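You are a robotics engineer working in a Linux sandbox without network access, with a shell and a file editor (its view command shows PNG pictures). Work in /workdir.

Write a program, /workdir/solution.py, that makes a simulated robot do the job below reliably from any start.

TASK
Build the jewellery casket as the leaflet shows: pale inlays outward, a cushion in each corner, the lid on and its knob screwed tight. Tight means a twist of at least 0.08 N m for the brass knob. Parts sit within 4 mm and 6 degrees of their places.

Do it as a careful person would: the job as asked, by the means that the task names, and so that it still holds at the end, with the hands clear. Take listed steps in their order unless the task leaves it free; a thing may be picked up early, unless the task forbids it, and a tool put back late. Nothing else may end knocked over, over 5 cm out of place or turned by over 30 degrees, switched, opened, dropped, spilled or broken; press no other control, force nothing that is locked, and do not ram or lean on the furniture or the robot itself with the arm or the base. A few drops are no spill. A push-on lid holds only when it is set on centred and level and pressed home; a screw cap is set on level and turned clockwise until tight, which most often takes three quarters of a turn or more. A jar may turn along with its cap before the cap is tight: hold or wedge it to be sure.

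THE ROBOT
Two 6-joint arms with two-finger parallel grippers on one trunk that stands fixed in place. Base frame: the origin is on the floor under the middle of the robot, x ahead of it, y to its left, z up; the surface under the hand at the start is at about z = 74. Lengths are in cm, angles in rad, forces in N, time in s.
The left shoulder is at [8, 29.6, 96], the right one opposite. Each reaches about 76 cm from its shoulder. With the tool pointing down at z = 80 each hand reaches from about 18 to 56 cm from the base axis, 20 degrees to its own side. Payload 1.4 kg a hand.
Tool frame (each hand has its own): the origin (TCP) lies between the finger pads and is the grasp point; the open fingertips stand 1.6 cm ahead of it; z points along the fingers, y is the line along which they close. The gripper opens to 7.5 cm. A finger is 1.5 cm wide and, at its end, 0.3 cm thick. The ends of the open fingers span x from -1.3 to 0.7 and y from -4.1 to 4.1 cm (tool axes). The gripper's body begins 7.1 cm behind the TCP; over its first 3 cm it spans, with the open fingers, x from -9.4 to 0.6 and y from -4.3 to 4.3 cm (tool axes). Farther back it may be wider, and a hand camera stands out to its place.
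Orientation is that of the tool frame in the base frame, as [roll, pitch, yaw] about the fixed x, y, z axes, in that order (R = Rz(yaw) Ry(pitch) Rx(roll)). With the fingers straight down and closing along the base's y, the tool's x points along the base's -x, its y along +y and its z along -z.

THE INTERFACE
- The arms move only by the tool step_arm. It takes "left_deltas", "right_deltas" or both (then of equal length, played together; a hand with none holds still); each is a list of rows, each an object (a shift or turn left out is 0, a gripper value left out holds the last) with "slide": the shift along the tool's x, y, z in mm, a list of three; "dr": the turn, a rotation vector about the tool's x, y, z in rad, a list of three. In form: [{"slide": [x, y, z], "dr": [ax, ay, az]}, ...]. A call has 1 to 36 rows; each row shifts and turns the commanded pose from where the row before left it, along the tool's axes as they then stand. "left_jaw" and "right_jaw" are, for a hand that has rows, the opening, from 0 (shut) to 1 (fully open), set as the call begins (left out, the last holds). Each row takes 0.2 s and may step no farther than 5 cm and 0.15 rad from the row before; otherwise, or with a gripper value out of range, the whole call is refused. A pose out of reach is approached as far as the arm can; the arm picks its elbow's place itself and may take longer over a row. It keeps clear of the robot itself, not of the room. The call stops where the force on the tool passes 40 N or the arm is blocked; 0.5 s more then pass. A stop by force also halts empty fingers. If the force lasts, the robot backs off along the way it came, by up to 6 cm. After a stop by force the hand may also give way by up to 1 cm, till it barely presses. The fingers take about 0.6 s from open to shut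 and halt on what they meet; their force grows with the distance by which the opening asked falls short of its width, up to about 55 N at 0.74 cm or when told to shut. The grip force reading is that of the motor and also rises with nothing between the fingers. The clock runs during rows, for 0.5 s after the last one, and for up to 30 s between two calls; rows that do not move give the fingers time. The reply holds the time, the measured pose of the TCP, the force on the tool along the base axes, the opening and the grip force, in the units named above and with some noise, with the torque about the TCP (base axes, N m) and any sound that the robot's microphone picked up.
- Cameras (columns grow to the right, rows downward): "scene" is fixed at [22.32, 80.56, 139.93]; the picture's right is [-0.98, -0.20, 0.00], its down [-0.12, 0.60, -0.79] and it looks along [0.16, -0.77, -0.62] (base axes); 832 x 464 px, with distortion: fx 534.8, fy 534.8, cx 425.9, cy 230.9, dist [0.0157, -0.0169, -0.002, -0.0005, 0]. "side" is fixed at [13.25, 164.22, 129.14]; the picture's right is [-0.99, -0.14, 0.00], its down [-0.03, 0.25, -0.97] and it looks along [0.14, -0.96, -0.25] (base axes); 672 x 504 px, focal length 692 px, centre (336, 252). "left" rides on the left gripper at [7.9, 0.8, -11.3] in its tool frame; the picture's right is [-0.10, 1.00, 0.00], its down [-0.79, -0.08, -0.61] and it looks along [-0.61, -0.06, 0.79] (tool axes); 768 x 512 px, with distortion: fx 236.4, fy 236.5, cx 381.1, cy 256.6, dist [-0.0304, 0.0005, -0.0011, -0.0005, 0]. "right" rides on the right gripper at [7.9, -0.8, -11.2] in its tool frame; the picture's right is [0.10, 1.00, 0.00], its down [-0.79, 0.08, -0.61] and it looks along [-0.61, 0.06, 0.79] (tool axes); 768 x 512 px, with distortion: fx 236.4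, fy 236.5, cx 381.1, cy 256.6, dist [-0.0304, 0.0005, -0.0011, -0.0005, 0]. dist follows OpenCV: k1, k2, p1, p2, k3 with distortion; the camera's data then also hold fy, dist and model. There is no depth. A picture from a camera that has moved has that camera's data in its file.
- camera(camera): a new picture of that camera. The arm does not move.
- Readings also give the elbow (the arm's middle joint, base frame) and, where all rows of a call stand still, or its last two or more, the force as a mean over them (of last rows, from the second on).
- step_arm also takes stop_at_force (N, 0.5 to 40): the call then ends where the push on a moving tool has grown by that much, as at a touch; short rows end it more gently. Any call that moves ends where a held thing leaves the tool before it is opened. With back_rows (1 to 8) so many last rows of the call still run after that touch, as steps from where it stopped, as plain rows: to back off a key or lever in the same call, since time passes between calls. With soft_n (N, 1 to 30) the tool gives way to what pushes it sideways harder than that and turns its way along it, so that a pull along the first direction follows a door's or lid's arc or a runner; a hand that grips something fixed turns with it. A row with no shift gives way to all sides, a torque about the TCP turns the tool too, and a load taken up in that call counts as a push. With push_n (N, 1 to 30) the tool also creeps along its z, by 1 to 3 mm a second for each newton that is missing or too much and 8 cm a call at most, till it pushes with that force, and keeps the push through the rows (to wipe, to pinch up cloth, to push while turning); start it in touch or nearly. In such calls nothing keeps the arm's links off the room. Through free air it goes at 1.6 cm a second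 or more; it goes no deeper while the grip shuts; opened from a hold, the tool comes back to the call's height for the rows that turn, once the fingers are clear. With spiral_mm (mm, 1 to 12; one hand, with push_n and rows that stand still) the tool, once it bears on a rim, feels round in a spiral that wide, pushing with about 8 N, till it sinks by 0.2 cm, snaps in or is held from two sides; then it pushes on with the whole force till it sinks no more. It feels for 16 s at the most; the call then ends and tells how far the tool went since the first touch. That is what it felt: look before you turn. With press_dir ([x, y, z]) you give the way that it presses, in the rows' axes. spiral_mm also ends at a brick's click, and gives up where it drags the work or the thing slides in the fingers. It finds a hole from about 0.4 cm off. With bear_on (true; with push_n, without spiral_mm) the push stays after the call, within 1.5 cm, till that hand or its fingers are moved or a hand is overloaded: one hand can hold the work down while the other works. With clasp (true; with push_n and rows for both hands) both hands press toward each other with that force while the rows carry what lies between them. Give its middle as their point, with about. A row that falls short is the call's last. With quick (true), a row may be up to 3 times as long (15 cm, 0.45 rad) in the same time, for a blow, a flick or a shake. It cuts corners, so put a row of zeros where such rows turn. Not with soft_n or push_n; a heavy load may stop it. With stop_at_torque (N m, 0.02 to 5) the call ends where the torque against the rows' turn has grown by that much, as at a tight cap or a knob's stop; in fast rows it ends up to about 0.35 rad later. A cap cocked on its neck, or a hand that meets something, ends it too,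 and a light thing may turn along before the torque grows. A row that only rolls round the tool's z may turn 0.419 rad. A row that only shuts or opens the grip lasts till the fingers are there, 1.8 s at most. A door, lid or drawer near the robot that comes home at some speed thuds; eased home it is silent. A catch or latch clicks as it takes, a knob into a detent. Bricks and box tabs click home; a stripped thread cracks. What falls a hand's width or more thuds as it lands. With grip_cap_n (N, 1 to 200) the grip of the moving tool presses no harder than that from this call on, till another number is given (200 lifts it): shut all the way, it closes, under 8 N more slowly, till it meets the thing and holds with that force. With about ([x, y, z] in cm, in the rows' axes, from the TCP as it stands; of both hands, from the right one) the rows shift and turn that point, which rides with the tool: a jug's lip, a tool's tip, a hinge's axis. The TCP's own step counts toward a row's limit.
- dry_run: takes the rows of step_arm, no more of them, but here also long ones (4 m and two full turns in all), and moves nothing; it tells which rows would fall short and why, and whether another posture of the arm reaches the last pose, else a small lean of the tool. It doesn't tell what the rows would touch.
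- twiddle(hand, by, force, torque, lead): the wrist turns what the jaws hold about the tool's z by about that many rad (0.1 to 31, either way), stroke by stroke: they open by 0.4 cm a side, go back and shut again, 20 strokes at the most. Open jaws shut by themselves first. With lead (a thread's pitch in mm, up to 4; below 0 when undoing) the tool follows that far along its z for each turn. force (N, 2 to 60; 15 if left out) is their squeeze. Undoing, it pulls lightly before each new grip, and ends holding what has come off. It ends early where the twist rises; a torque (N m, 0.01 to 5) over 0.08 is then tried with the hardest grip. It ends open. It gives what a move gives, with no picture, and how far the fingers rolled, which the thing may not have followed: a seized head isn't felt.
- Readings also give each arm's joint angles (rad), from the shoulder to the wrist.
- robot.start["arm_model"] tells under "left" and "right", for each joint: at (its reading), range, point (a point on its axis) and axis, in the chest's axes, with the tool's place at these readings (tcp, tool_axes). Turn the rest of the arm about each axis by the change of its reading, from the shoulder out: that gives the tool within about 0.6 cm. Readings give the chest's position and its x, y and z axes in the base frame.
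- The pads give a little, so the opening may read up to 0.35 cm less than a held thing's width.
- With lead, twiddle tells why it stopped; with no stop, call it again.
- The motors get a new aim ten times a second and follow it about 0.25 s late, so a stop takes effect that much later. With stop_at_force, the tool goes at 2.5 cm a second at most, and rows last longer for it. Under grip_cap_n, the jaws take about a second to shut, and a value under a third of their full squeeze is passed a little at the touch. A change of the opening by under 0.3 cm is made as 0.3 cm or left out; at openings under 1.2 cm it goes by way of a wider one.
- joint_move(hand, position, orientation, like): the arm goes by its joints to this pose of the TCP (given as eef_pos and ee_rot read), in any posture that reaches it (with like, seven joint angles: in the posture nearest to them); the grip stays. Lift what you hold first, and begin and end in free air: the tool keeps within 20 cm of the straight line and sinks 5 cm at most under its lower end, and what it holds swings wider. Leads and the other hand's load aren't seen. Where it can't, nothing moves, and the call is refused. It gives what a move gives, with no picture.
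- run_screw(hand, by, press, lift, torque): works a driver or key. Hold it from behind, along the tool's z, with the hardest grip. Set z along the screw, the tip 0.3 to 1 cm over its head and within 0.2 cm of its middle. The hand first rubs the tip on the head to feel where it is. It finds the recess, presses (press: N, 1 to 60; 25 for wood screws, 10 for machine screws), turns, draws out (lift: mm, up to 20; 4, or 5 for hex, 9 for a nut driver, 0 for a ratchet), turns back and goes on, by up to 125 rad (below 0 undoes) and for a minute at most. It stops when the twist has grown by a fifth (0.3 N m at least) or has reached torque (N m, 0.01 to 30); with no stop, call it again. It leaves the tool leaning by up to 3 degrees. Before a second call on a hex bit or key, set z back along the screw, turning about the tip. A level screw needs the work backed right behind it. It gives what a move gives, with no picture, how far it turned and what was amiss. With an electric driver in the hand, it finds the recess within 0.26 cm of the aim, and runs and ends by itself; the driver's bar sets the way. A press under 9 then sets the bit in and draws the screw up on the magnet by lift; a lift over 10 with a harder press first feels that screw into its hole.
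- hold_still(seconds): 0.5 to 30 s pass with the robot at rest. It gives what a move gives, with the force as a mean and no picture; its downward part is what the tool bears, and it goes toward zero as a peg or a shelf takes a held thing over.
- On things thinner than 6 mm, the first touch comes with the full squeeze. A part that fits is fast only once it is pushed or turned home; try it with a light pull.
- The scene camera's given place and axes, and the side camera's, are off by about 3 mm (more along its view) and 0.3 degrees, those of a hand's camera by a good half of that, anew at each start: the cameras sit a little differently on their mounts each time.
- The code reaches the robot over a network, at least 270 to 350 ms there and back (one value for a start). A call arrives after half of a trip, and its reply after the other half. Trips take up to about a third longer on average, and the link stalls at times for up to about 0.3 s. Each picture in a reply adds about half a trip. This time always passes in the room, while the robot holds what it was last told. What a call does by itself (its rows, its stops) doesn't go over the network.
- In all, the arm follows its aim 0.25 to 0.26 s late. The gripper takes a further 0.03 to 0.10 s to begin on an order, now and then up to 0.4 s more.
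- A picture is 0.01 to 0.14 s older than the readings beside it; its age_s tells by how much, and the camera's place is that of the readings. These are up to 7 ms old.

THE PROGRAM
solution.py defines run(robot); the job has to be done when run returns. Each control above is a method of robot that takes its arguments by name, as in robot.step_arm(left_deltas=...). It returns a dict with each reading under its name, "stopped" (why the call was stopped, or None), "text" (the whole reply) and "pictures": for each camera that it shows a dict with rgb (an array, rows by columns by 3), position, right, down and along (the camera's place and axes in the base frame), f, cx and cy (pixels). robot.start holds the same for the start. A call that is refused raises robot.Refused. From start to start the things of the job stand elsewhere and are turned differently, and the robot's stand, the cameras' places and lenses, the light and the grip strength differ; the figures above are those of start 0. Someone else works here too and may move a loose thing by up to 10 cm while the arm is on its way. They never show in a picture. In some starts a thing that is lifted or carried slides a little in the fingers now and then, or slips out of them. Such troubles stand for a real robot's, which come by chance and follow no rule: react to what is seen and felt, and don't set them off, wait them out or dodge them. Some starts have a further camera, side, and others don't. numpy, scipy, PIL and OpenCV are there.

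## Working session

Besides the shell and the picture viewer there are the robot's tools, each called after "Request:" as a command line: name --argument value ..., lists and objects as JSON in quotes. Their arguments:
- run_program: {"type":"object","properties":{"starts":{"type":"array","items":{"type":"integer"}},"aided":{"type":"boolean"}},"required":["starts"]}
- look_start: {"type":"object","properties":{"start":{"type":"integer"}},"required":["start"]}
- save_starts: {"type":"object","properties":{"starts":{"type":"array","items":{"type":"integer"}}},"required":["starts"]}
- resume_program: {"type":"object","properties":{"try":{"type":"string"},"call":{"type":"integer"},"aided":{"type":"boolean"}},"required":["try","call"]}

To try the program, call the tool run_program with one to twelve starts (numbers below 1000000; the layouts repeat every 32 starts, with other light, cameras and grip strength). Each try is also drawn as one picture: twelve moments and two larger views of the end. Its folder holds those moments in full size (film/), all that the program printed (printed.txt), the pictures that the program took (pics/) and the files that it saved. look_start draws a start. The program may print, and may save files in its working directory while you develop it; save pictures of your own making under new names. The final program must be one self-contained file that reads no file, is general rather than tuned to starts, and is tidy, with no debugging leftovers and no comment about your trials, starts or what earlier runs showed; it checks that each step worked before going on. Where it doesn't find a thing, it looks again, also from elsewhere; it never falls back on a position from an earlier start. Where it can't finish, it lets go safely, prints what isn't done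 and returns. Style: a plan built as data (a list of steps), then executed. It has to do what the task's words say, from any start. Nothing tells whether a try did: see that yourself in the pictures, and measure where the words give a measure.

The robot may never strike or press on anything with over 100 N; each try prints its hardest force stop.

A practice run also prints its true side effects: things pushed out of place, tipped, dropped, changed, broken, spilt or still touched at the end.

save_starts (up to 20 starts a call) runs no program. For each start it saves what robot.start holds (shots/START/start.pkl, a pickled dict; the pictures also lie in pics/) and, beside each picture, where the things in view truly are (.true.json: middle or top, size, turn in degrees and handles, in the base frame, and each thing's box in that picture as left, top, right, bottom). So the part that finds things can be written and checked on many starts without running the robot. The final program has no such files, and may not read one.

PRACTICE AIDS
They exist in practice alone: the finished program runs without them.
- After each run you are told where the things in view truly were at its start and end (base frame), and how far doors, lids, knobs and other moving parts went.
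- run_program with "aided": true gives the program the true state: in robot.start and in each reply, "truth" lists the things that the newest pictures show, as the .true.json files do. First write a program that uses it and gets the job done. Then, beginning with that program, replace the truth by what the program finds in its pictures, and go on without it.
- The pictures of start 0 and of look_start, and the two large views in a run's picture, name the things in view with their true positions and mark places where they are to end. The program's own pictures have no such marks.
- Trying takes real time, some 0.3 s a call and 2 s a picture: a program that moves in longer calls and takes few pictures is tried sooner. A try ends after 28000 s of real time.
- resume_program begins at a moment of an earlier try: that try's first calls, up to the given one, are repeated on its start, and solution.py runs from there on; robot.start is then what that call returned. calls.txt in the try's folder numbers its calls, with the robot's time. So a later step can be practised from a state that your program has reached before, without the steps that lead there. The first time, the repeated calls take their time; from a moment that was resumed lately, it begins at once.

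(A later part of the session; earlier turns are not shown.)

```bash
cd /workdir; cat src/devtools.py src/geom.py src/solid.py src/kit.py
```

```text
"""Development only: logging. Lines that end in '# dev' are stripped by build.py."""
import numpy as np, pickle, time, zlib
np.set_printoptions(precision=2,suppress=True,linewidth=200)
MM=np.array([10,10,10,57.3,57.3,57.3])
NOTES=[]; STATE=dict(calls=0,shots=0,quiet=False)
def note(*a,**k):
    if 'view' in k:
        v=k.pop('view'); k['T']=v.T.copy(); k['mask']=zlib.compress(np.packbits(v.mask).tobytes()); k['shot']=STATE['shots']; v.call=STATE['calls']
    if 'body' in k:
        b=k.pop('body'); k['name']=b.name; k['pose']=b.T.copy(); k['of_shot']=STATE['shots']
    NOTES.append((STATE['calls'],a,k))
    if not STATE['quiet']:
        with open('notes.txt','a') as f: print(f"[{STATE['calls']}]",*[round(float(x),3) if isinstance(x,(float,np.floating)) else x for x in a],file=f)
class Spy:
    def __init__(s,robot): s._r=robot; s.start=robot.start; s.Refused=robot.Refused; s.log=[]
    def __getattr__(s,n):
        if n.startswith('__'): raise AttributeError(n)
        f=getattr(s._r,n)
        def g(**k):
            STATE['calls']+=1; STATE['shots']+=n=='camera'; r=f(**k); s.log.append((n,k,{a:b for a,b in r.items() if a!='pictures'}))
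            t=[l for l in r['text'].split('\n') if not l.startswith(('time_s','left_','right_','chest','left joints','right joints'))]
            if n not in('camera','dry_run') and t or 'short' in r['text']: note('TEXT',t)
            return r
        return g
    def save(s): pickle.dump(dict(log=s.log,start=s.start,notes=NOTES),open('log.pkl','wb'))
class _P(pickle.Pickler):
    def persistent_id(s,o):
        if isinstance(o,Spy): return 'robot'
        if type(o).__name__=='Shape':
            import kit; return [n for n,v in vars(kit).items() if v is o][0]
        if type(o).__name__=='View': return 'view'
def checkpoint(job,label=''):
    note('CHECKPOINT',label)
    with open(f"ck{STATE['calls']:04d}.pkl",'wb') as f: _P(f).dump(job.__dict__)
def restore(job,robot):
    import kit,json
    if robot.start['time_s']<1: return False
    path=json.load(open('/workdir/resume.json'))['file']
    class U(pickle.Unpickler):
        def persistent_load(s,n): return robot if n=='robot' else None if n=='view' else getattr(kit,n)
    job.__dict__.update(U(open(path,'rb')).load()); STATE['calls']=int(path[-8:-4])
    return True
import numpy as np
from scipy.spatial.transform import Rotation
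from devtools import *  # dev

# ---------------------------------------------------------------- geometry

X, Y, Z = np.eye(3)
DOWN = np.diag([-1., 1., -1.])
DEG = np.pi / 180


def expm(v):
    return Rotation.from_rotvec(v).as_matrix()


def logm(R):
    return Rotation.from_matrix(R).as_rotvec()


def rx(a):
    c, s = np.cos(a), np.sin(a)
    return np.array([[1, 0, 0], [0, c, -s], [0, s, c]])


def ry(a):
    c, s = np.cos(a), np.sin(a)
    return np.array([[c, 0, s], [0, 1, 0], [-s, 0, c]])


def rz(a):
    c, s = np.cos(a), np.sin(a)
    return np.array([[c, -s, 0], [s, c, 0], [0, 0, 1]])


def frame(p=(0, 0, 0), R=None):
    T = np.eye(4)
    T[:3, 3] = p
    if R is not None:
        T[:3, :3] = R
    return T


def inv(T):
    return frame(-T[:3, :3].T @ T[:3, 3], T[:3, :3].T)


def apply(T, P):
    return np.asarray(P, float) @ T[:3, :3].T + T[:3, 3]


def moved(T, x):
    """T shifted by x[:3] and turned by x[3:] along its own axes."""
    return T @ frame(x[:3], expm(x[3:]))


def shifted(T, d):
    """T shifted along the base axes."""
    return frame(T[:3, 3] + d, T[:3, :3])


def twisted(T, x):
    """T shifted by x[:3] and turned by x[3:] along the base axes."""
    return frame(T[:3, 3] + x[:3], expm(x[3:]) @ T[:3, :3])


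def twist(A, B):
    """Shift and turn, along the base axes, that take A to B."""
    return np.r_[B[:3, 3] - A[:3, 3], logm(B[:3, :3] @ A[:3, :3].T)]


def apart(A, B):
    """Distance and angle between two frames."""
    x = twist(A, B)
    return np.linalg.norm(x[:3]), np.linalg.norm(x[3:])


def between(A, B, step=1.5, turn=0.1):
    """Frames along the straight way from A (left out) to B."""
    x = twist(A, B)
    n = int(max(1, np.ceil(np.linalg.norm(x[:3]) / step), np.ceil(np.linalg.norm(x[3:]) / turn)))
    return [twisted(A, x * i / n) for i in range(1, n + 1)]


def downward(yaw=0., pitch=0., roll=0.):
    """Tool axes with the fingers down, then leant ahead (pitch), to the left (roll) and yawed."""
    return rz(yaw) @ ry(-pitch) @ rx(roll) @ DOWN


def heading(T):
    return np.arctan2(T[1, 0], T[0, 0])


def wrapped(a):
    return (a + np.pi) % (2 * np.pi) - np.pi


def unit(v):
    return v / (np.linalg.norm(v, axis=-1, keepdims=True) + 1e-12)


def grid(*axes):
    return np.stack(np.meshgrid(*axes, indexing='ij'), -1).reshape(-1, len(axes))
from geom import *

# ---------------------------------------------------------------- solids made of boxes

AIR, TABLE, BEECH, FELT, WALNUT, VELVET, MAPLE, BRASS, PAPER, STEEL, UNKNOWN = range(11)
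COLOURS = np.array([(1, 1, 1), (215, 185, 125), (215, 170, 105), (75, 110, 75), (115, 72, 42),
                    (145, 45, 52), (220, 190, 125), (190, 150, 50), (215, 200, 180), (70, 70, 72),
                    (190, 170, 150)], float)


def box(x, y, z, material=AIR):
    """Each extent is a half width about zero or a pair of bounds."""
    spans = np.array([(-a, a) if np.isscalar(a) else sorted(a) for a in (x, y, z)], float)
    return spans[:, 0], spans[:, 1], material


def cut(solid, *voids):
    """The boxes that are left of a box once the voids are taken out of it."""
    boxes = [solid]
    for void_lo, void_hi, _ in voids:
        left = []
        for lo, hi, material in boxes:
            if (np.minimum(hi, void_hi) - np.maximum(lo, void_lo) <= 1e-6).any():
                left.append((lo, hi, material))
                continue
            for a in (2, 0, 1):
                axis = np.arange(3) == a
                if void_lo[a] > lo[a] + 1e-6:
                    left.append((lo, np.where(axis, void_lo, hi), material))
                    lo = np.where(axis, void_lo, lo)
                if void_hi[a] < hi[a] - 1e-6:
                    left.append((np.where(axis, void_hi, lo), hi, material))
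                    hi = np.where(axis, void_hi, hi)
        boxes = left
    return boxes


def turned(profile, squareness=2.):
    """Points on rings (radius, height) about z; they are circles, or rounded squares if squarer."""
    way = np.stack([f(np.arange(40) * np.pi / 20) for f in (np.cos, np.sin)], 1)
    way /= np.linalg.norm(way, squareness, axis=1)[:, None]
    return np.vstack([np.c_[radius * way, np.full(40, z)] for radius, z in profile])


class Shape:
    """A union of boxes, with sample points (P) and directions (D) along its edges.

    A round thing also has a skin: points on its surface, whose outline is what pictures show of it.
    """

    def __init__(self, boxes, spacing=0.5, skin=None):
        self.skin = skin
        self.lo, self.hi, self.mat = (np.array(column) for column in zip(*boxes))
        self.bounds, self.volume = np.array([self.lo.min(0), self.hi.max(0)]), (self.hi - self.lo).prod(1).sum()
        points, axes = [], []
        for lo, size in zip(self.lo, self.hi - self.lo):
            for a in np.flatnonzero((size > 0.12) & (size < 100)):
                n = int(max(1, round(min(size[a] / spacing, 1.7 * (size[a] / spacing) ** 0.75))))
                points.append(lo + size * np.roll(grid((np.arange(n) + 0.5) / n, (0, 1), (0, 1)), a, 1))
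                axes += [a] * 4 * n
        P, A, E = np.vstack(points), np.array(axes), np.eye(3)
        around = np.sort([self.material(P + 0.02 * (u * E[(A + 1) % 3] + v * E[(A + 2) % 3]))
                          for u in (-1, 1) for v in (-1, 1)], 0)
        air = (around == AIR).sum(0)
        keep = np.flatnonzero((air == 1) | (air == 3) | ((air == 2) & (around[2] != around[3])))
        keep = keep[np.unique(np.round(2 * P[keep] / spacing + 0.13), axis=0, return_index=True)[1]]
        self.P, self.D = (P[keep], E[A[keep]]) if skin is None else (skin, None)

    def material(self, P):
        inside = ((P[:, None] > self.lo) & (P[:, None] < self.hi)).all(2)
        return np.where(inside.any(1), self.mat[::-1][inside[:, ::-1].argmax(1)], AIR)

    def cast(self, origin, rays):
        """The rays that hit, with the length, material and face axis of each hit."""
        k = 1 / np.where(np.abs(rays) < 1e-9, 1e-9, rays).T
        a, b = (self.bounds - origin)[:, :, None] * k
        near = np.flatnonzero(np.minimum(a, b).max(0) < np.maximum(a, b).min(0))
        k = k[:, near]
        best, mat, axis = np.full(len(near), np.inf), np.zeros(len(near), int), np.zeros(len(near), int)
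        for lo, hi, material in zip(self.lo - origin, self.hi - origin, self.mat) if len(near) else ():
            a, b = lo[:, None] * k, hi[:, None] * k
            enter = np.minimum(a, b)
            t = enter.max(0)
            hit = np.flatnonzero((t < np.maximum(a, b).min(0)) & (t > 0) & (t < best + 1e-4))
            best[hit], mat[hit], axis[hit] = t[hit], material, enter[:, hit].argmax(0)
        ok = np.isfinite(best)
        return near[ok], best[ok], mat[ok], axis[ok]


class Body:
    """A named shape at a pose T in the base frame; a firm one may serve as a landmark."""

    def __init__(self, name, shape, T, firm=False):
        self.name, self.shape, self.T, self.firm = name, shape, T, firm
        self.seat, self.barred, self.merit, self.margin = None, [], 0, 0

    def middle(self):
        return apply(self.T, self.shape.bounds.mean(0))


def cast(bodies, origin, rays):
    """For each ray: length to the first hit, its material, the body's number and the normal."""
    n = len(rays)
    length, mat, who, normal = np.full(n, 1e4), np.full(n, UNKNOWN), np.full(n, -1), np.zeros((n, 3))
    for j, body in enumerate(bodies):
        R = body.T[:3, :3]
        local = rays @ R
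        hits = body.shape.cast((origin - body.T[:3, 3]) @ R, local)
        nearer = hits[1] < length[hits[0]]
        i, t, material, axis = (column[nearer] for column in hits)
        length[i], mat[i], who[i] = t, material, j
        normal[i] = -np.sign(local[i, axis])[:, None] * R.T[axis]
    return length, mat, who, normal
from solid import *

# ---------------------------------------------------------------- the kit
# The bench frame has its origin on the floor under the middle of the casket's base.

TABLE_Z, MAT_Z, FLOOR_Z, RIM_Z = 74.0, 75.1, 76.7, 81.7
TABLE_EDGE, MAT_X, MAT_Y = -24.7, (-20.5, 11.5), 37.0
HOLE_X, HOLE_Y, SLOT_Y = 5.6, 8.0, 2.6
POST_HALF, POST_TALL, TENON_TALL = 0.89, 6.25, 1.25
PANEL_HALF, PANEL_TALL, DIVIDER_HALF, DIVIDER_TALL = 0.35, 5.0, 0.2, 3.4
STRIP_X, STRIP_Z, STRIP_HOLES = -15.5, 76.4, (-7.5, -2.0, 3.5, 9.0)
RACK_X, RACK_PITCH, RACK_Y, RACK_Z = 8.4, 4.3, 24.5, 76.08
LID_REST, LID_PLUG, LID_TOP, STUD_TOP = (3.7, -25.0, 76.5), 0.7, 1.28, 2.0
CUSHION_HALF, CUSHION_TALL = 2.15, 2.8
CORNERS = ((1, 1), (-1, 1), (-1, -1), (1, -1))


def panel_shape(half_length, grooves):
    """Lies along y with its inlay facing -x and its origin in the middle of its lower edge."""
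    voids = [box((0.06, 1), (y - 0.255, y + 0.255), 9) for y in grooves]
    return Shape(cut(box(PANEL_HALF, half_length, (0, PANEL_TALL), WALNUT), *voids)
                 + [box((-PANEL_HALF, -0.3), half_length - 1.58, (1.76, 3.27), MAPLE)])


def divider_shape(half_length, slots, slot_z):
    voids = [box(1, (y - 0.255, y + 0.255), slot_z) for y in slots]
    return Shape(cut(box(DIVIDER_HALF, half_length, (0, DIVIDER_TALL), MAPLE), *voids))


# A post has its origin at the tip of its tenon and its grooves in the faces toward -x and -y.
POST = Shape(cut(box(POST_HALF, POST_HALF, (TENON_TALL, POST_TALL), WALNUT),
                 box((-2, -0.5), 0.4, 9), box(0.4, (-2, -0.5), 9))
             + [box(0.43, 0.43, (0, TENON_TALL), WALNUT)], 0.3)
LONG_PANEL = panel_shape(7.44, (-SLOT_Y, SLOT_Y))
SHORT_PANEL = panel_shape(5.04, (0,))
LONG_DIVIDER = divider_shape(7.88, (-SLOT_Y, SLOT_Y), (1.67, 9))
CROSS_DIVIDER = divider_shape(5.48, (0,), (-9, 1.73))
RACKED = (LONG_PANEL, LONG_PANEL, SHORT_PANEL, SHORT_PANEL, LONG_DIVIDER, CROSS_DIVIDER, CROSS_DIVIDER)
LID = Shape([box(4.6, 7.0, (0, LID_PLUG), WALNUT), box(6.76, 9.19, (LID_PLUG, LID_TOP), WALNUT),
             box(4.21, 6.6, (LID_TOP - 0.05, LID_TOP), MAPLE)])
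CUSHION = Shape([box(*half, (0, CUSHION_TALL), VELVET) for half in ((2.1, 1.1), (1.1, 2.1), (1.75, 1.75))],
                skin=turned([(2.05, 0), (2.17, 0.3), (2.17, 2.55), (2.0, 2.85)], 3.3))
KNOB = Shape([box(*half, (1.3, 2.4), BRASS) for half in ((1.15, 0.55), (0.55, 1.15), (0.9, 0.9))],
             skin=turned([(1.2, 1.5), (1.2, 2.25), (0.6, 2.5)]))
# The leaflet has its origin in the middle of its lower edge and leans back toward +x.
LEAFLET = Shape([box((0, 0.3), 21.2, (0, 30.5), PAPER)], 0.2)
LEAFLET_LEAN = 28 * DEG
# The shelf that the robot's arms stand on, in the base frame.
PLATFORM = Shape([box((-8, 16.5), 46, (80, 85.3), STEEL)], 0.4)


def bench_shape():
    """The table, the mat, and what is fixed on it: base, cleats, holed strip and rack."""
    boxes = [box((TABLE_EDGE, 150), 150, (70, TABLE_Z), TABLE), box(MAT_X, MAT_Y, (TABLE_Z, 75.03), BEECH),
             box((MAT_X[0] + 0.74, MAT_X[1] - 0.74), MAT_Y - 0.73, (74.5, 75.15), FELT)]
    holes = [box((a * HOLE_X - 0.47, a * HOLE_X + 0.47), (b * HOLE_Y - 0.47, b * HOLE_Y + 0.47), 99)
             for a, b in CORNERS]
    boxes += cut(box(7.19, 9.59, (MAT_Z, FLOOR_Z), WALNUT), *holes)
    boxes.append(box(5.0, 6.9, (FLOOR_Z - 0.1, FLOOR_Z), VELVET))
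    for a in (-1, 1):
        boxes += [box((a * 7.27, a * 8.25), 4.99, (MAT_Z, 75.87), BEECH),
                  box(3.49, (a * 9.67, a * 10.65), (MAT_Z, 75.87), BEECH)]
    holes = [box((STRIP_X - 0.48, STRIP_X + 0.48), (y - 0.48, y + 0.48), 99) for y in STRIP_HOLES]
    boxes += cut(box((STRIP_X - 1.41, STRIP_X + 1.41), (-8.91, 10.41), (MAT_Z, STRIP_Z), BEECH), *holes)
    for k, shape in enumerate(RACKED):
        middle, half = np.array([RACK_X - k * RACK_PITCH, RACK_Y]), shape.bounds[1, :2]
        outer, inner = half + (0.54, 0.6), half + 0.05
        boxes += cut(box(*zip(middle - outer, middle + outer), (MAT_Z, RACK_Z), BEECH),
                     box(*zip(middle - inner, middle + inner), 99))
    return Shape(boxes)


BENCH = bench_shape()
```

```bash
cd /workdir; cat src/see.py src/find.py
```

```text
import cv2
from kit import *

# ---------------------------------------------------------------- fitting the model to pictures

# Slices through a finger in the tool frame: z, least x, greatest x, inner y, outer y.
FINGER = np.array([(1.6, -0.5, 0.7, 0.0, 0.3), (0.0, -2.0, 0.8, 0.07, 0.87), (-2.0, -4.0, 0.85, 0.16, 1.66),
                   (-4.3, -8.5, 1.0, 0.26, 2.76), (-6.9, -9.2, 0.7, 0.3, 2.8)])


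class View:
    """A picture, with the camera's pose as told and as fitted (T)."""

    def __init__(self, picture):
        self.rgb = np.asarray(picture['rgb'], np.uint8)
        self.h, self.w = self.rgb.shape[:2]
        self.f = np.array([picture['f'], picture.get('fy', picture['f'])])
        self.c = np.array([picture['cx'], picture['cy']])
        self.dist = np.array(picture.get('dist', np.zeros(5)), float)
        U, _, V = np.linalg.svd(np.stack([picture['right'], picture['down'], picture['along']], 1))
        self.told = self.T = frame(picture['position'], U @ V)
        self.mask, self.sure = np.zeros((self.h, self.w), bool), True

    def pixels(self, C):
        """Pixels of points given in the camera's frame."""
        xy = np.clip(C[..., :2] / np.maximum(C[..., 2:], 1e-3), -2.6, 2.6)
        x, y = xy[..., 0], xy[..., 1]
        k1, k2, p1, p2, k3 = self.dist
        r = x * x + y * y
        g = 1 + r * (k1 + r * (k2 + r * k3))
        return np.stack([x * g + 2 * p1 * x * y + p2 * (r + 2 * x * x),
                         y * g + p1 * (r + 2 * y * y) + 2 * p2 * x * y], -1) * self.f + self.c

    def project(self, P):
        return self.pixels(apply(inv(self.T), P))

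    def rays(self, uv):
        C = np.ones((len(uv), 3))
        C[:, :2] = (uv - self.c) / self.f
        for _ in range(4):
            C[:, :2] += (uv - self.pixels(C)) / self.f
        return C @ self.T[:3, :3].T

    def shows(self, P, margin=3):
        """Which points lie inside the picture and off the masked part."""
        C = apply(inv(self.T), P)
        uv = self.pixels(C)
        spread = np.linalg.norm(C[:, :2] / np.maximum(C[:, 2:], 1e-3) * self.f / (self.w, self.h), axis=1)
        ok = ((C[:, 2] > 2) & (spread < 0.9) & (uv > margin).all(1)
              & (uv < (self.w - 1 - margin, self.h - 1 - margin)).all(1))
        u, v = np.round(uv[ok]).astype(int).T
        ok[ok] = ~self.mask[v, u]
        return ok

    def sample(self, uv, image=None):
        uv, image = uv.astype(np.float32), self.rgb.astype(np.float32) if image is None else image
        return cv2.remap(image, uv[..., 0], uv[..., 1], cv2.INTER_LINEAR, borderMode=cv2.BORDER_REPLICATE)

    def mask_out(self, solids, margin):
        """Masks convex solids, each given by its corners."""
        mask = self.mask.astype(np.uint8)
        for P in solids:
            cv2.fillConvexPoly(mask, cv2.convexHull(np.round(self.project(P)).astype(np.int32)), 1)
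        self.mask = cv2.dilate(mask, np.ones((margin, margin))) > 0


def gripper_solids(gap):
    """The corners of the convex pieces of the fingers and the gripper's body, in the tool frame."""
    solids = [grid((-9, 1.0), (-5, 5), (-7.5, -5.7)), grid((-8, 0.8), (-3.6, 3.6), (-13, -7))]
    for side in (-1, 1):
        rings = [grid(s[1:3], side * (gap / 2 + s[3:]), s[:1]) for s in FINGER]
        solids += [np.vstack(pair) for pair in zip(rings, rings[1:])]
    return solids


def tone(colour):
    """Log brightness and red-green balance: what edges are told by."""
    level = np.log(colour + 12)
    return np.stack([level.mean(-1), 2.5 * (level[..., 1] - level[..., 0])], -1)


def outline(view, P):
    """Evenly spread points and directions along the outline that a convex skin has in a view."""
    P = P[cv2.convexHull(view.project(P).astype(np.float32), returnPoints=False)[:, 0]]
    D = np.roll(P, -1, 0) - P
    ends = np.r_[0, np.cumsum(np.linalg.norm(D, axis=1))]
    at = np.interp(np.arange(0.15, ends[-1], 0.3), ends, np.arange(len(ends)))
    i = at.astype(int)
    return P[i] + (at - i)[:, None] * D[i], unit(D[i])


def visible_edges(view, bodies, wanted, room=2.0):
    """Edge points of the wanted bodies that show a clean step, with their normals and that step."""
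    rounded = wanted[0].shape.skin is not None
    if rounded:
        P, D = outline(view, apply(wanted[0].T, wanted[0].shape.skin))
        bodies = [b for b in bodies if b is not wanted[0]]
    else:
        P = np.vstack([apply(b.T, b.shape.P) for b in wanted])
        D = np.vstack([b.shape.D @ b.T[:3, :3].T for b in wanted])
    eye = view.T[:3, 3]
    i = np.flatnonzero(view.shows(P))
    rays = P[i] - eye
    i = i[cast(bodies, eye, rays)[0] > 1 - (0.3 if rounded else 0.03) / np.linalg.norm(rays, axis=1)]
    uv = view.project(P[i])
    normal = unit(view.project(P[i] + 0.01 * D[i]) - uv)[:, ::-1] * (1, -1)
    probes = uv[:, None] + np.array([-room, -0.25, 0.25, room])[:, None] * normal[:, None]
    _, mat, _, N = cast(bodies, eye, view.rays(probes.reshape(-1, 2)))
    mat, N = mat.reshape(-1, 4), N.reshape(-1, 4, 3)
    if rounded:
        mat[:, :2], N[:, :2] = wanted[0].shape.mat[0], 0.5 * Z
    even = ((mat[:, ::2] == mat[:, 1::2]) & (np.abs(N[:, ::2] - N[:, 1::2]).sum(2) < 0.3)).all(1)
    shade = tone(COLOURS[mat[:, 1:3]] * (0.55 + 0.45 * N[:, 1:3, 2:].clip(-0.5, 1)))
    step = shade[:, 1] - shade[:, 0]
    ok = even & (np.linalg.norm(step, axis=1) > 0.2) & ((mat != UNKNOWN).all(1) | (not wanted[0].firm))
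    return P[i][ok], normal[ok], step[ok]


def find_edges(view, P, normal, step, reach):
    """Searches along each normal for the expected step; gives its pixel and a weight."""
    def profile(at, offsets):
        line = at[:, None] + offsets[:, None] * normal[:, None]
        return sum(view.sample(line + a * normal[:, None, ::-1] * (-1, 1), rgb) for a in (-1.2, 0, 1.2)) / 3

    if not len(P):
        return np.zeros((0, 2)), np.zeros(0)
    rgb = view.rgb.astype(np.float32)
    pitch, k = (0.5, 3) if reach < 9 else (1.0, 2)
    n = round(reach / pitch) + k + 1
    offsets, at = np.arange(-n, n + 1) * pitch, view.project(P)
    tones = tone(profile(at, offsets))
    rise, e = tones[:, 2 * k:] - tones[:, :-2 * k], unit(step)[:, None]
    score = (rise * e).sum(2) - 0.4 * np.abs(rise[..., 0] * e[..., 1] - rise[..., 1] * e[..., 0])
    offsets, peak = offsets[k:-k], np.zeros(score.shape, bool)
    peak[:, 1:-1] = (score[:, 1:-1] >= score[:, :-2]) & (score[:, 1:-1] > score[:, 2:])
    worth = np.minimum(score / np.linalg.norm(step, axis=1)[:, None], 1) * np.exp(-0.5 * (offsets / reach) ** 2)
    worth = np.where(peak & (score > 0.12), worth, 0)
    at, worth = at + offsets[worth.argmax(1), None] * normal, worth.max(1)
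    near = np.arange(-5, 6) * 0.5
    for _ in range(2 if reach < 9 else 0):
        c = profile(at, near)
        w = np.maximum((np.diff(c, axis=1) * (c[:, 8] - c[:, 2])[:, None]).sum(2), 0) ** 2 * np.hanning(12)[1:-1]
        at = at + ((w * (near[1:] - 0.25)).sum(1) / (w.sum(1) + 1e-9))[:, None] * normal
    return at, np.where(worth > 0.2, np.minimum(1.5 * worth, 1), 0)


def align(thing, views, bodies, wanted, sigma, reaches, prior=None):
    """Moves thing (a view, or the one wanted body) till the wanted edges lie on those in the views.

    sigma is how far it may be from the prior along and about its own axes, as six numbers or as a
    root of their covariance. Gives the share of edge points that match, and how many do.
    """
    prior = thing.T if prior is None else prior
    root = np.linalg.inv(np.diag(sigma) if np.ndim(sigma) == 1 else sigma)

    def misses(T):
        out = []
        for view, (P, normal, at) in zip(views, found):
            to_camera = inv(T) if thing is view else inv(view.T) @ T @ inv(start)
            out.append(((view.pixels(apply(to_camera, P)) - at) * normal).sum(1))
        return np.concatenate(out)

    for reach in reaches:
        start, found, weight = thing.T, [], []
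        for view in views:
            P, normal, step = visible_edges(view, bodies, wanted)
            at, w = find_edges(view, P, normal, step, reach)
            found.append((P, normal, at))
            weight.append(w)
        weight = np.concatenate([[], *weight])
        if weight.sum() < 4:
            return 0., 0
        for scale in (reach / 2, reach / 3, reach / 5, max(reach / 8, 0.4)):
            r = misses(thing.T)
            J = np.stack([(misses(moved(thing.T, 1e-4 * d)) - r) / 1e-4 for d in np.eye(6)], 1)
            w = weight / (1 + (r / scale) ** 2) ** 2 / max(scale, 0.7) ** 2
            off = twist(np.eye(4), inv(prior) @ thing.T)
            thing.T = moved(thing.T, -np.linalg.solve(J.T @ (J * w[:, None]) + root.T @ root,
                                                      J.T @ (w * r) + root.T @ root @ off))
    matched = (np.abs(misses(thing.T)) < 1) & (weight > 0)
    return matched.mean(), matched.sum()


def agreement(body, views, bodies, shifts=np.zeros((1, 3))):
    """For each shift, how many more of a body's edge points the views bear out than not; and how many they show."""
    total, count = np.zeros(len(shifts)), 0
    for view in views:
        P, normal, step = visible_edges(view, bodies, [body], 1.5)
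        if len(P):
            line = view.project(P + shifts[:, None])[:, :, None] + np.array([-2, -1, 1, 2])[:, None] * normal[:, None]
            tones = tone(view.sample(line.reshape(len(shifts), -1, 2))).reshape(len(shifts), -1, 4, 2)
            rise = ((tones[:, :, 2:] - tones[:, :, :2]) * unit(step)[:, None]).sum(3).max(2)
            total += (np.clip(rise / (0.6 * np.linalg.norm(step, axis=1).clip(0, 0.6)), -0.3, 1) - 0.45).sum(1)
            count += len(P)
    return total, count


def merit(body, views, bodies):
    """About 0.3 for a body that is where the views show it, and below zero for one that is not."""
    score, count = agreement(body, views, bodies)
    return score[0] / (count + 20)


def best_fit(body, views, bodies, starts, shifts, sigma, tries=3):
    """Fits a body from the most promising of some poses, each tried with all the shifts; gives its merit."""
    tried, fits = [], []
    for body.T in starts:
        scores, _ = agreement(body, views, bodies, shifts)
        tried.append((scores.max(), shifted(body.T, shifts[scores.argmax()])))
    for _, body.T in sorted(tried, key=lambda fit: -fit[0])[:tries]:
        align(body, views, bodies, [body], sigma, (5, 3, 2))
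        fits.append((agreement(body, views, bodies)[0], body.T))
    body.T = max(fits, key=lambda fit: fit[0])[1]
    return merit(body, views, bodies)


def felt_and_velvet(view):
    """How green and how red each pixel is, each from 0 to 1."""
    r, g, b = np.moveaxis(np.log(cv2.GaussianBlur(view.rgb.astype(np.float32), (0, 0), 1.2) + 6), -1, 0)
    return np.dstack([np.minimum(g - r + 0.03, g - b - 0.05) / 0.08, (r - 2 * g + b - 0.5) / 0.2]).clip(0, 1)


def aim_roughly(view, bodies, span=0.14):
    """Turns the camera till felt and velvet lie where the picture has them."""
    uv = grid(np.arange(4, view.w, 9), np.arange(4, view.h, 9))
    rays = view.rays(uv[~view.mask[uv[:, 1], uv[:, 0]]].astype(float))
    length, mat, _, _ = cast(bodies, view.T[:3, 3], rays)
    known = (mat != UNKNOWN) & (length < 90)
    if known.sum() < 50:
        return
    P = (view.T[:3, 3] + length[:, None] * rays)[known]
    want = np.stack([np.where(mat[known] == FELT, 1, -1), np.where(mat[known] == VELVET, 2, -1)], 1)
    maps = np.dstack([cv2.GaussianBlur(felt_and_velvet(view), (0, 0), 3), np.ones((view.h, view.w))])
    maps[view.mask] = 0
    maps = np.pad(maps[1:-1, 1:-1], ((1, 1), (1, 1), (0, 0))).astype(np.float32)

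    def score(T):
        m = view.sample(view.pixels(apply(inv(T), P))[None], maps)[0]
        return ((2 * m[:, :2] - m[:, 2:]) * want).sum() / max(m[:, 2].sum(), 0.7 * len(P))

    for step, n in ((span / 3, 3), (span / 7, 1), (span / 14, 1)):
        turns = grid(*[np.arange(-n, n + 1) * step] * 3)
        view.T = max((moved(view.T, np.r_[0, 0, 0, turn]) for turn in turns), key=score)
from itertools import islice, product
from see import *

# ---------------------------------------------------------------- finding things

STREWN = {'cushion': 4, 'knob': 1, 'post': 4}


def kit_as_laid_out(S):
    """The bench at S with the panels and dividers in their rack and the lid on its rest."""
    names = ('long panel',) * 2 + ('short panel',) * 2 + ('long divider',) + ('cross divider',) * 2
    racked = [Body(name, shape, S @ frame((RACK_X - k * RACK_PITCH, RACK_Y, MAT_Z)), True)
              for k, (name, shape) in enumerate(zip(names, RACKED))]
    return [Body('bench', BENCH, S, True), *racked, Body('lid', LID, S @ frame(LID_REST), True)]


def find_bench(view):
    """The bench frame as a fixed camera sees it, or None."""
    ground = np.c_[grid(np.arange(-26, 18, 1.5), np.arange(-42, 43, 1.5))]
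    length, mat, _, _ = cast(kit_as_laid_out(np.eye(4)), 1e3 * Z, np.c_[ground, np.full(len(ground), MAT_Z - 1e3)])
    P = np.c_[ground, 1e3 + length * (MAT_Z - 1e3)]
    want = np.stack([np.select([mat == FELT, mat == TABLE], [1, -1], -0.3),
                     np.select([mat == VELVET, mat == WALNUT], [6, -3], 0)], 1)
    maps = cv2.GaussianBlur(felt_and_velvet(view), (0, 0), 2)
    maps = np.pad(maps[1:-1, 1:-1], ((1, 1), (1, 1), (0, 0))).astype(np.float32)

    def pose(x):
        return frame((x[0], x[1], 0), rz(x[2]))

    def score(x):
        return (view.sample(view.project(apply(pose(x), P))[None], maps)[0] * want).sum()

    best = max(grid(np.arange(30, 72, 2.5), np.arange(-25, 26, 2.5), (-0.15, 0, 0.15)), key=score)
    for step in (1, 0.5, 0.2):
        best = max(best + grid(*[np.arange(-2, 3) * step * unit_ for unit_ in (1, 1, 0.04)]), key=score)
    bodies = kit_as_laid_out(pose(best))
    view.T = view.told
    share, count = align(view, [view], bodies, bodies, [1, 1, 1, 0.01, 0.01, 0.01], (10, 6, 3, 2))
    S = view.told @ inv(view.T) @ pose(best)
    eye = view.told[:3, 3]
    centre = eye + (apply(S, MAT_Z * Z) - eye) * (MAT_Z - eye[2]) / (apply(S, MAT_Z * Z) - eye)[2]
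    return pose((*centre[:2], heading(S))) if share > 0.45 and count > 200 else None


def ramp(x, zero, one):
    return np.clip((x - zero) / (one - zero), 0, 1)


def ground(S, P):
    """Height of the table, the mat or the casket's base under points."""
    x, y, _ = apply(inv(S), P).T
    on_mat = (x > MAT_X[0]) & (x < MAT_X[1]) & (np.abs(y) < MAT_Y)
    return np.select([(np.abs(x) < 7.2) & (np.abs(y) < 9.6), on_mat], [FLOOR_Z, MAT_Z], TABLE_Z)


def clues(view, bodies):
    """At half size: how far each pixel speaks for an unknown post, cushion, knob or paper, and its known depth."""
    h, w = view.h // 2, view.w // 2
    uv = grid(np.arange(h), np.arange(w))[:, ::-1] * 2 + 0.5
    free = ~view.mask[:2 * h:2, :2 * w:2]
    depth, mat = np.zeros((h, w), np.float32), np.full((h, w), UNKNOWN)
    depth[free], hit, _, normal = cast(bodies, view.T[:3, 3], view.rays(uv[free.ravel()]))
    mat[free] = np.where(np.isin(hit, (BEECH, MAPLE)) & (normal[:, 2] < 0.5) | (hit == STEEL), WALNUT, hit)
    level = np.log(cv2.resize(view.rgb[:2 * h, :2 * w], (w, h), interpolation=cv2.INTER_AREA) + 8.)
    if (mat == FELT).sum() < 200:
        return np.zeros((h, w, 5), np.float32)
    level -= np.median(level[mat == FELT], 0)
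    red, yellow, light = level[..., 0] - level[..., 1], level[..., 1] - level[..., 2], level.mean(2)

    def near(*materials):
        return cv2.dilate(np.isin(mat, materials).astype(np.uint8), np.ones((3, 3)))

    velvet = ramp(red - yellow, 0.6, 0.9)
    dark = np.maximum(ramp(light - 1.5 * red, -0.45, -0.85), 1 - near(TABLE, BEECH, MAPLE, PAPER, UNKNOWN))
    brass = ramp(yellow - 0.8 * red + 0.15 * np.minimum(light + 0.3, 0), 0.03, 0.2) * ramp(red, 0.05, 0.15)
    walnut = ramp(red, 0.1, 0.22) * ramp(red + yellow, 0.1, 0.25) * (1 - velvet) * dark
    walnut *= 1 - brass * ramp(light, -0.8, -0.4)
    paper = ramp(yellow + red, 0.2, 0.08) * ramp(red, 0.05, 0.1) * ramp(light, -0.6, -0.3)
    maps = [match * (1 - near(material)) * (1 - 0.3 * near(PAPER, UNKNOWN)) - (1 - match) * doubt for match, material, doubt
            in ((walnut, WALNUT, 1), (velvet, VELVET, 1), (brass, BRASS, 0.4), (paper, UNKNOWN, 1))]
    return np.dstack([*maps, depth]).astype(np.float32)


def support(sights, P, kind):
    """From -1 to 1: how well the views agree that the points are filled by that kind of thing."""
    flat, total, weight = P.reshape(-1, 3), 0, 0.8
    for view, maps in sights:
        C = apply(inv(view.T), flat)
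        u, v = np.round((view.pixels(C).T - 0.5) / 2).astype(int)
        inside = (u >= 0) & (v >= 0) & (u < maps.shape[1]) & (v < maps.shape[0]) & (np.abs(C[:, 0]) < 2 * C[:, 2])
        found = maps[v * inside, u * inside]
        seen = inside & (found[:, -1] > C[:, 2] - 0.3)
        total, weight = total + found[:, kind] * seen, weight + seen * np.maximum(np.abs(found[:, kind]), 0.3)
    return (total / weight).reshape(P.shape[:-1])


def find_leaflet(S, views, bodies):
    """The leaflet, where its lower part shows as paper against the table."""
    sights = [(view, clues(view, bodies)) for view in views]
    sheet = grid((0,), np.arange(-20, 21, 2.), (0.4, 1, 2, 4, 7, 10))

    def pose(x):
        return S @ frame((x[0], x[1], TABLE_Z), rz(x[2]) @ ry(LEAFLET_LEAN))

    def best_of(options):
        return options[support(sights, np.array([apply(pose(x), points) for x in options]), 3).dot(weight).argmax()]

    around = np.vstack([grid((0,), (-23, -22, 22, 23), (0.4, 1, 2, 4, 7, 10)),
                        grid((-1, -2), np.arange(-20, 21, 2.), (0,)) @ ry(LEAFLET_LEAN)])
    points, weight = np.vstack([sheet, around]), np.r_[np.ones(len(sheet)), -np.ones(len(around))]
    best = best_of(grid(np.arange(13, 28, 1.), np.arange(-21, 22, 3.), np.arange(-0.4, 0.41, 0.05)))
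    for step in (1, 0.4):
        best = best_of(best + grid(*[np.arange(-3, 4) * step * scale for scale in (0.6, 1.2, 0.03)]))
    return Body('leaflet', LEAFLET, pose(best))


def candidates(S, sights, bodies, name):
    """Yields the likeliest poses of unknown things of that name, each with a score."""
    cell, heights = 0.3, np.arange(0.8, 6, 0.7)
    xs, ys = np.arange(max(TABLE_EDGE - 1, 16.6 - S[0, 3]), 24, cell), np.arange(-48, 48, cell)
    P = apply(S, grid(xs, ys, (0,)))
    P[:, 2] = ground(S, P)
    P, layers = P.reshape(len(xs), len(ys), 3), {}

    def filled(points, least=-1):
        """For each place on the ground, the mean support at these points about it."""
        total = 0
        for x, y, z in points:
            k = np.abs(heights - z).argmin()
            if k not in layers:
                layer = support(sights, P + heights[k] * Z, ('post', 'cushion', 'knob').index(name))
                for leaflet in (b for b in bodies if b.name == 'leaflet'):
                    behind, along, _ = np.moveaxis(apply(inv(leaflet.T), P + heights[k] * Z), -1, 0)
                    layer[(behind > -0.5) & (np.abs(along) < 21)] = -0.3
                layers[k] = np.pad(cv2.blur(layer.astype(np.float32), (3, 3)), 16)
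            i, j = 16 + round(x / cell), 16 + round(y / cell)
            total = total + layers[k][i:i + len(xs), j:j + len(ys)].clip(least)
        return total / len(points)

    if name == 'post':
        poses = [np.eye(4)] + [frame(z * Z, rz(yaw) @ ry(tilt * DEG)) @ frame(-3.3 * Z)
                               for z, tilt in ((POST_HALF, 90), (1.9, 90), (2.5, 60))
                               for yaw in np.arange(12 if tilt == 90 else 24) * np.pi / 12]
        core, around = grid((0,), (0,), (1.5, 2.5, 3.5, 4.5, 5.5)), grid((0,), (-1.9, 1.9), (1.5, 3.5, 5.5))
        scores = [np.minimum(filled(apply(T, core[:3])), filled(apply(T, core[2:]))) - 0.1 * (T[2, 3] > 1 or T[2, 2] > 0.1)
                  - filled(np.vstack([apply(T, around), apply(T, around @ rz(np.pi / 2))[3:]]), 0) for T in poses]
        scores[0] += 0.2
    else:
        inner, outer, levels = (1.5, 3.6, (0.8, 2.2)) if name == 'cushion' else (0.8, 2.4, (1.5, 2.2))
        poses = [np.eye(4)]
        scores = [filled(turned([(r, z) for r in (inner / 2, inner) for z in levels])[::5])
                  - filled(turned([(outer, z) for z in levels])[::4], 0)]
    scores = np.array([cv2.GaussianBlur(score, (0, 0), 1) for score in scores]) * (xs > TABLE_EDGE + 0.3)[:, None]
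    while scores.max() > 0.05:
        k, i, j = np.unravel_index(scores.argmax(), scores.shape)
        yield frame(P[i, j], S[:3, :3]) @ poses[k], scores.max()
        reach = {'post': 3.4 if k else 2, 'cushion': 3.8, 'knob': 2.5}[name]
        scores[:, np.linalg.norm(P - P[i, j], axis=2) < reach] = 0


def overlaps(body, others):
    """Whether the core of a body would lie inside, or right against, any of the others."""
    bounds = body.shape.bounds
    core = apply(body.T, bounds.mean(0) + grid(*[(-0.3, 0, 0.3)] * 3) * np.maximum(bounds[1] - bounds[0], 2.4))
    return any((b.shape.material(apply(inv(b.T), core)) != AIR).mean() > 0.2 for b in others)


def upright(T):
    return T[2, 2] > 0.9


def resting_poses(S, body):
    """The ways that a thing which was only roughly found may lie."""
    T = body.T
    if body.name == 'post' and not upright(T):
        middle = frame(3.3 * Z)
        ends = [T, T @ frame(6.6 * Z, rx(np.pi))][:1 + (T[2, 2] < 0.3)]
        return [end @ middle @ frame(R=rx(a)) @ inv(middle) for end in ends for a in (-0.1, 0, 0.1)]
    rim = apply(T, turned([(3.2, 0)]))
    if body.name != 'cushion':
        return [frame((*T[:2, 3], z), T[:3, :3]) @ frame(R=rz(a)) for z in set(ground(S, (rim + T[:3, 3]) / 2))
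                for a in (np.arange(4) * np.pi / 8 if body.name == 'post' else (0,))]
    fall = ((ground(S, rim).mean() - ground(S, rim))[:, None] * (rim - T[:3, 3])).sum(0)
    leans = [T]
    if fall.any():
        leans.append(frame(np.r_[T[:2, 3], 74.8], expm(0.4 * unit(np.cross(Z, fall))) @ T[:3, :3]))
    return [lean @ frame(R=rz(a)) for lean in leans for a in np.arange(5) * np.pi / 10]


def turn_by_grooves(post, views, bodies):
    """Turns a post about its axis by quarters till its grooves are where the views have uneven faces."""
    across, votes = (-0.66, 0.66, -0.24, 0, 0.24), np.zeros(4)
    others = [b for b in bodies if b is not post]
    patches = [(grid((-POST_HALF,), across, np.arange(2, 5.8, 0.6)), -X), (grid((-0.74, -0.66), across, (POST_TALL,)), Z)]
    for k, view, (patch, normal) in product(range(4), views, patches):
        T, eye = post.T @ frame(R=rz(k * np.pi / 2)), view.T[:3, 3]
        P = apply(T, patch)
        facing = unit(eye - P.mean(0)) @ T[:3, :3] @ normal
        if facing > 0.3 and view.shows(P).all() and (cast(others, eye, P - eye)[0] > 1).all():
            uv, rim = view.project(P), np.abs(patch[:, 1]) > 0.5
            tones = tone(view.sample(uv[None])[0])
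            middle = [tones[patch[:, 1] == a].mean(0) - tones[rim].mean(0) for a in across[2:]]
            size = np.linalg.norm(uv[patch[:, 1] == across[0]] - uv[patch[:, 1] == across[1]], axis=1).mean()
            votes[k] += ramp(size, 3, 15) * facing * (ramp(np.linalg.norm(middle, axis=1).mean(), 0.02, 0.25) - 0.25)
    k = (votes + np.roll(votes, -1)).argmax()
    post.T, post.margin = post.T @ frame(R=rz(k * np.pi / 2)), np.abs(votes[:2] - votes[2:]).min()


def refine(body, views, bodies, starts=None, span=0.3):
    """Fits a strewn thing to the views, from the best of some poses and of shifts within a span."""
    views = [view for view in views if view.shows(apply(body.T, grid(*body.shape.bounds.T))).any()]
    sigma = {'post': [0.4, 0.4, 0.03, 0.004, 0.004, 0.3] if upright(body.T) else [0.3, 0.3, 0.5, 0.12, 0.12, 0.05],
             'cushion': [0.5, 0.5, 0.3, 0.2, 0.2, 0.3], 'knob': [0.4, 0.4, 0.03, 0.02, 0.02, 0.01]}[body.name]
    best_fit(body, views, bodies, starts or [body.T], grid(*[np.arange(-span, span + 0.01, 0.15)] * 2, (0,)), sigma)
    if body.name == 'post':
        turn_by_grooves(body, views, bodies)
        align(body, views, bodies, [body], sigma, (2,))
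    body.merit = merit(body, views, bodies)


def find_loose(S, views, bodies, name, shape, count):
    """Up to so many things of that name that the views show and that are not among the bodies yet."""
    sights, found = [(view, clues(view, bodies)) for view in views], []
    for T, score in islice(candidates(S, sights, bodies, name), 2 * count + 3):
        body = Body(name, shape, T)
        if score < 0.1 or len(found) >= count and score + 0.8 < found[count - 1][0]:
            break
        known = bodies + [b for _, b in found]
        refine(body, views, known + [body], resting_poses(S, body), 1.35)
        note('candidate', name, score, body.merit, body.margin, apply(inv(S), body.middle()), body.T[2, 2], overlaps(body, known))  # dev
        if body.merit > 0.04 and not overlaps(body, known):
            found = sorted(found + [(score + 2.5 * body.merit, body)], key=lambda f: -f[0])
    return [body for _, body in found[:count]]
```

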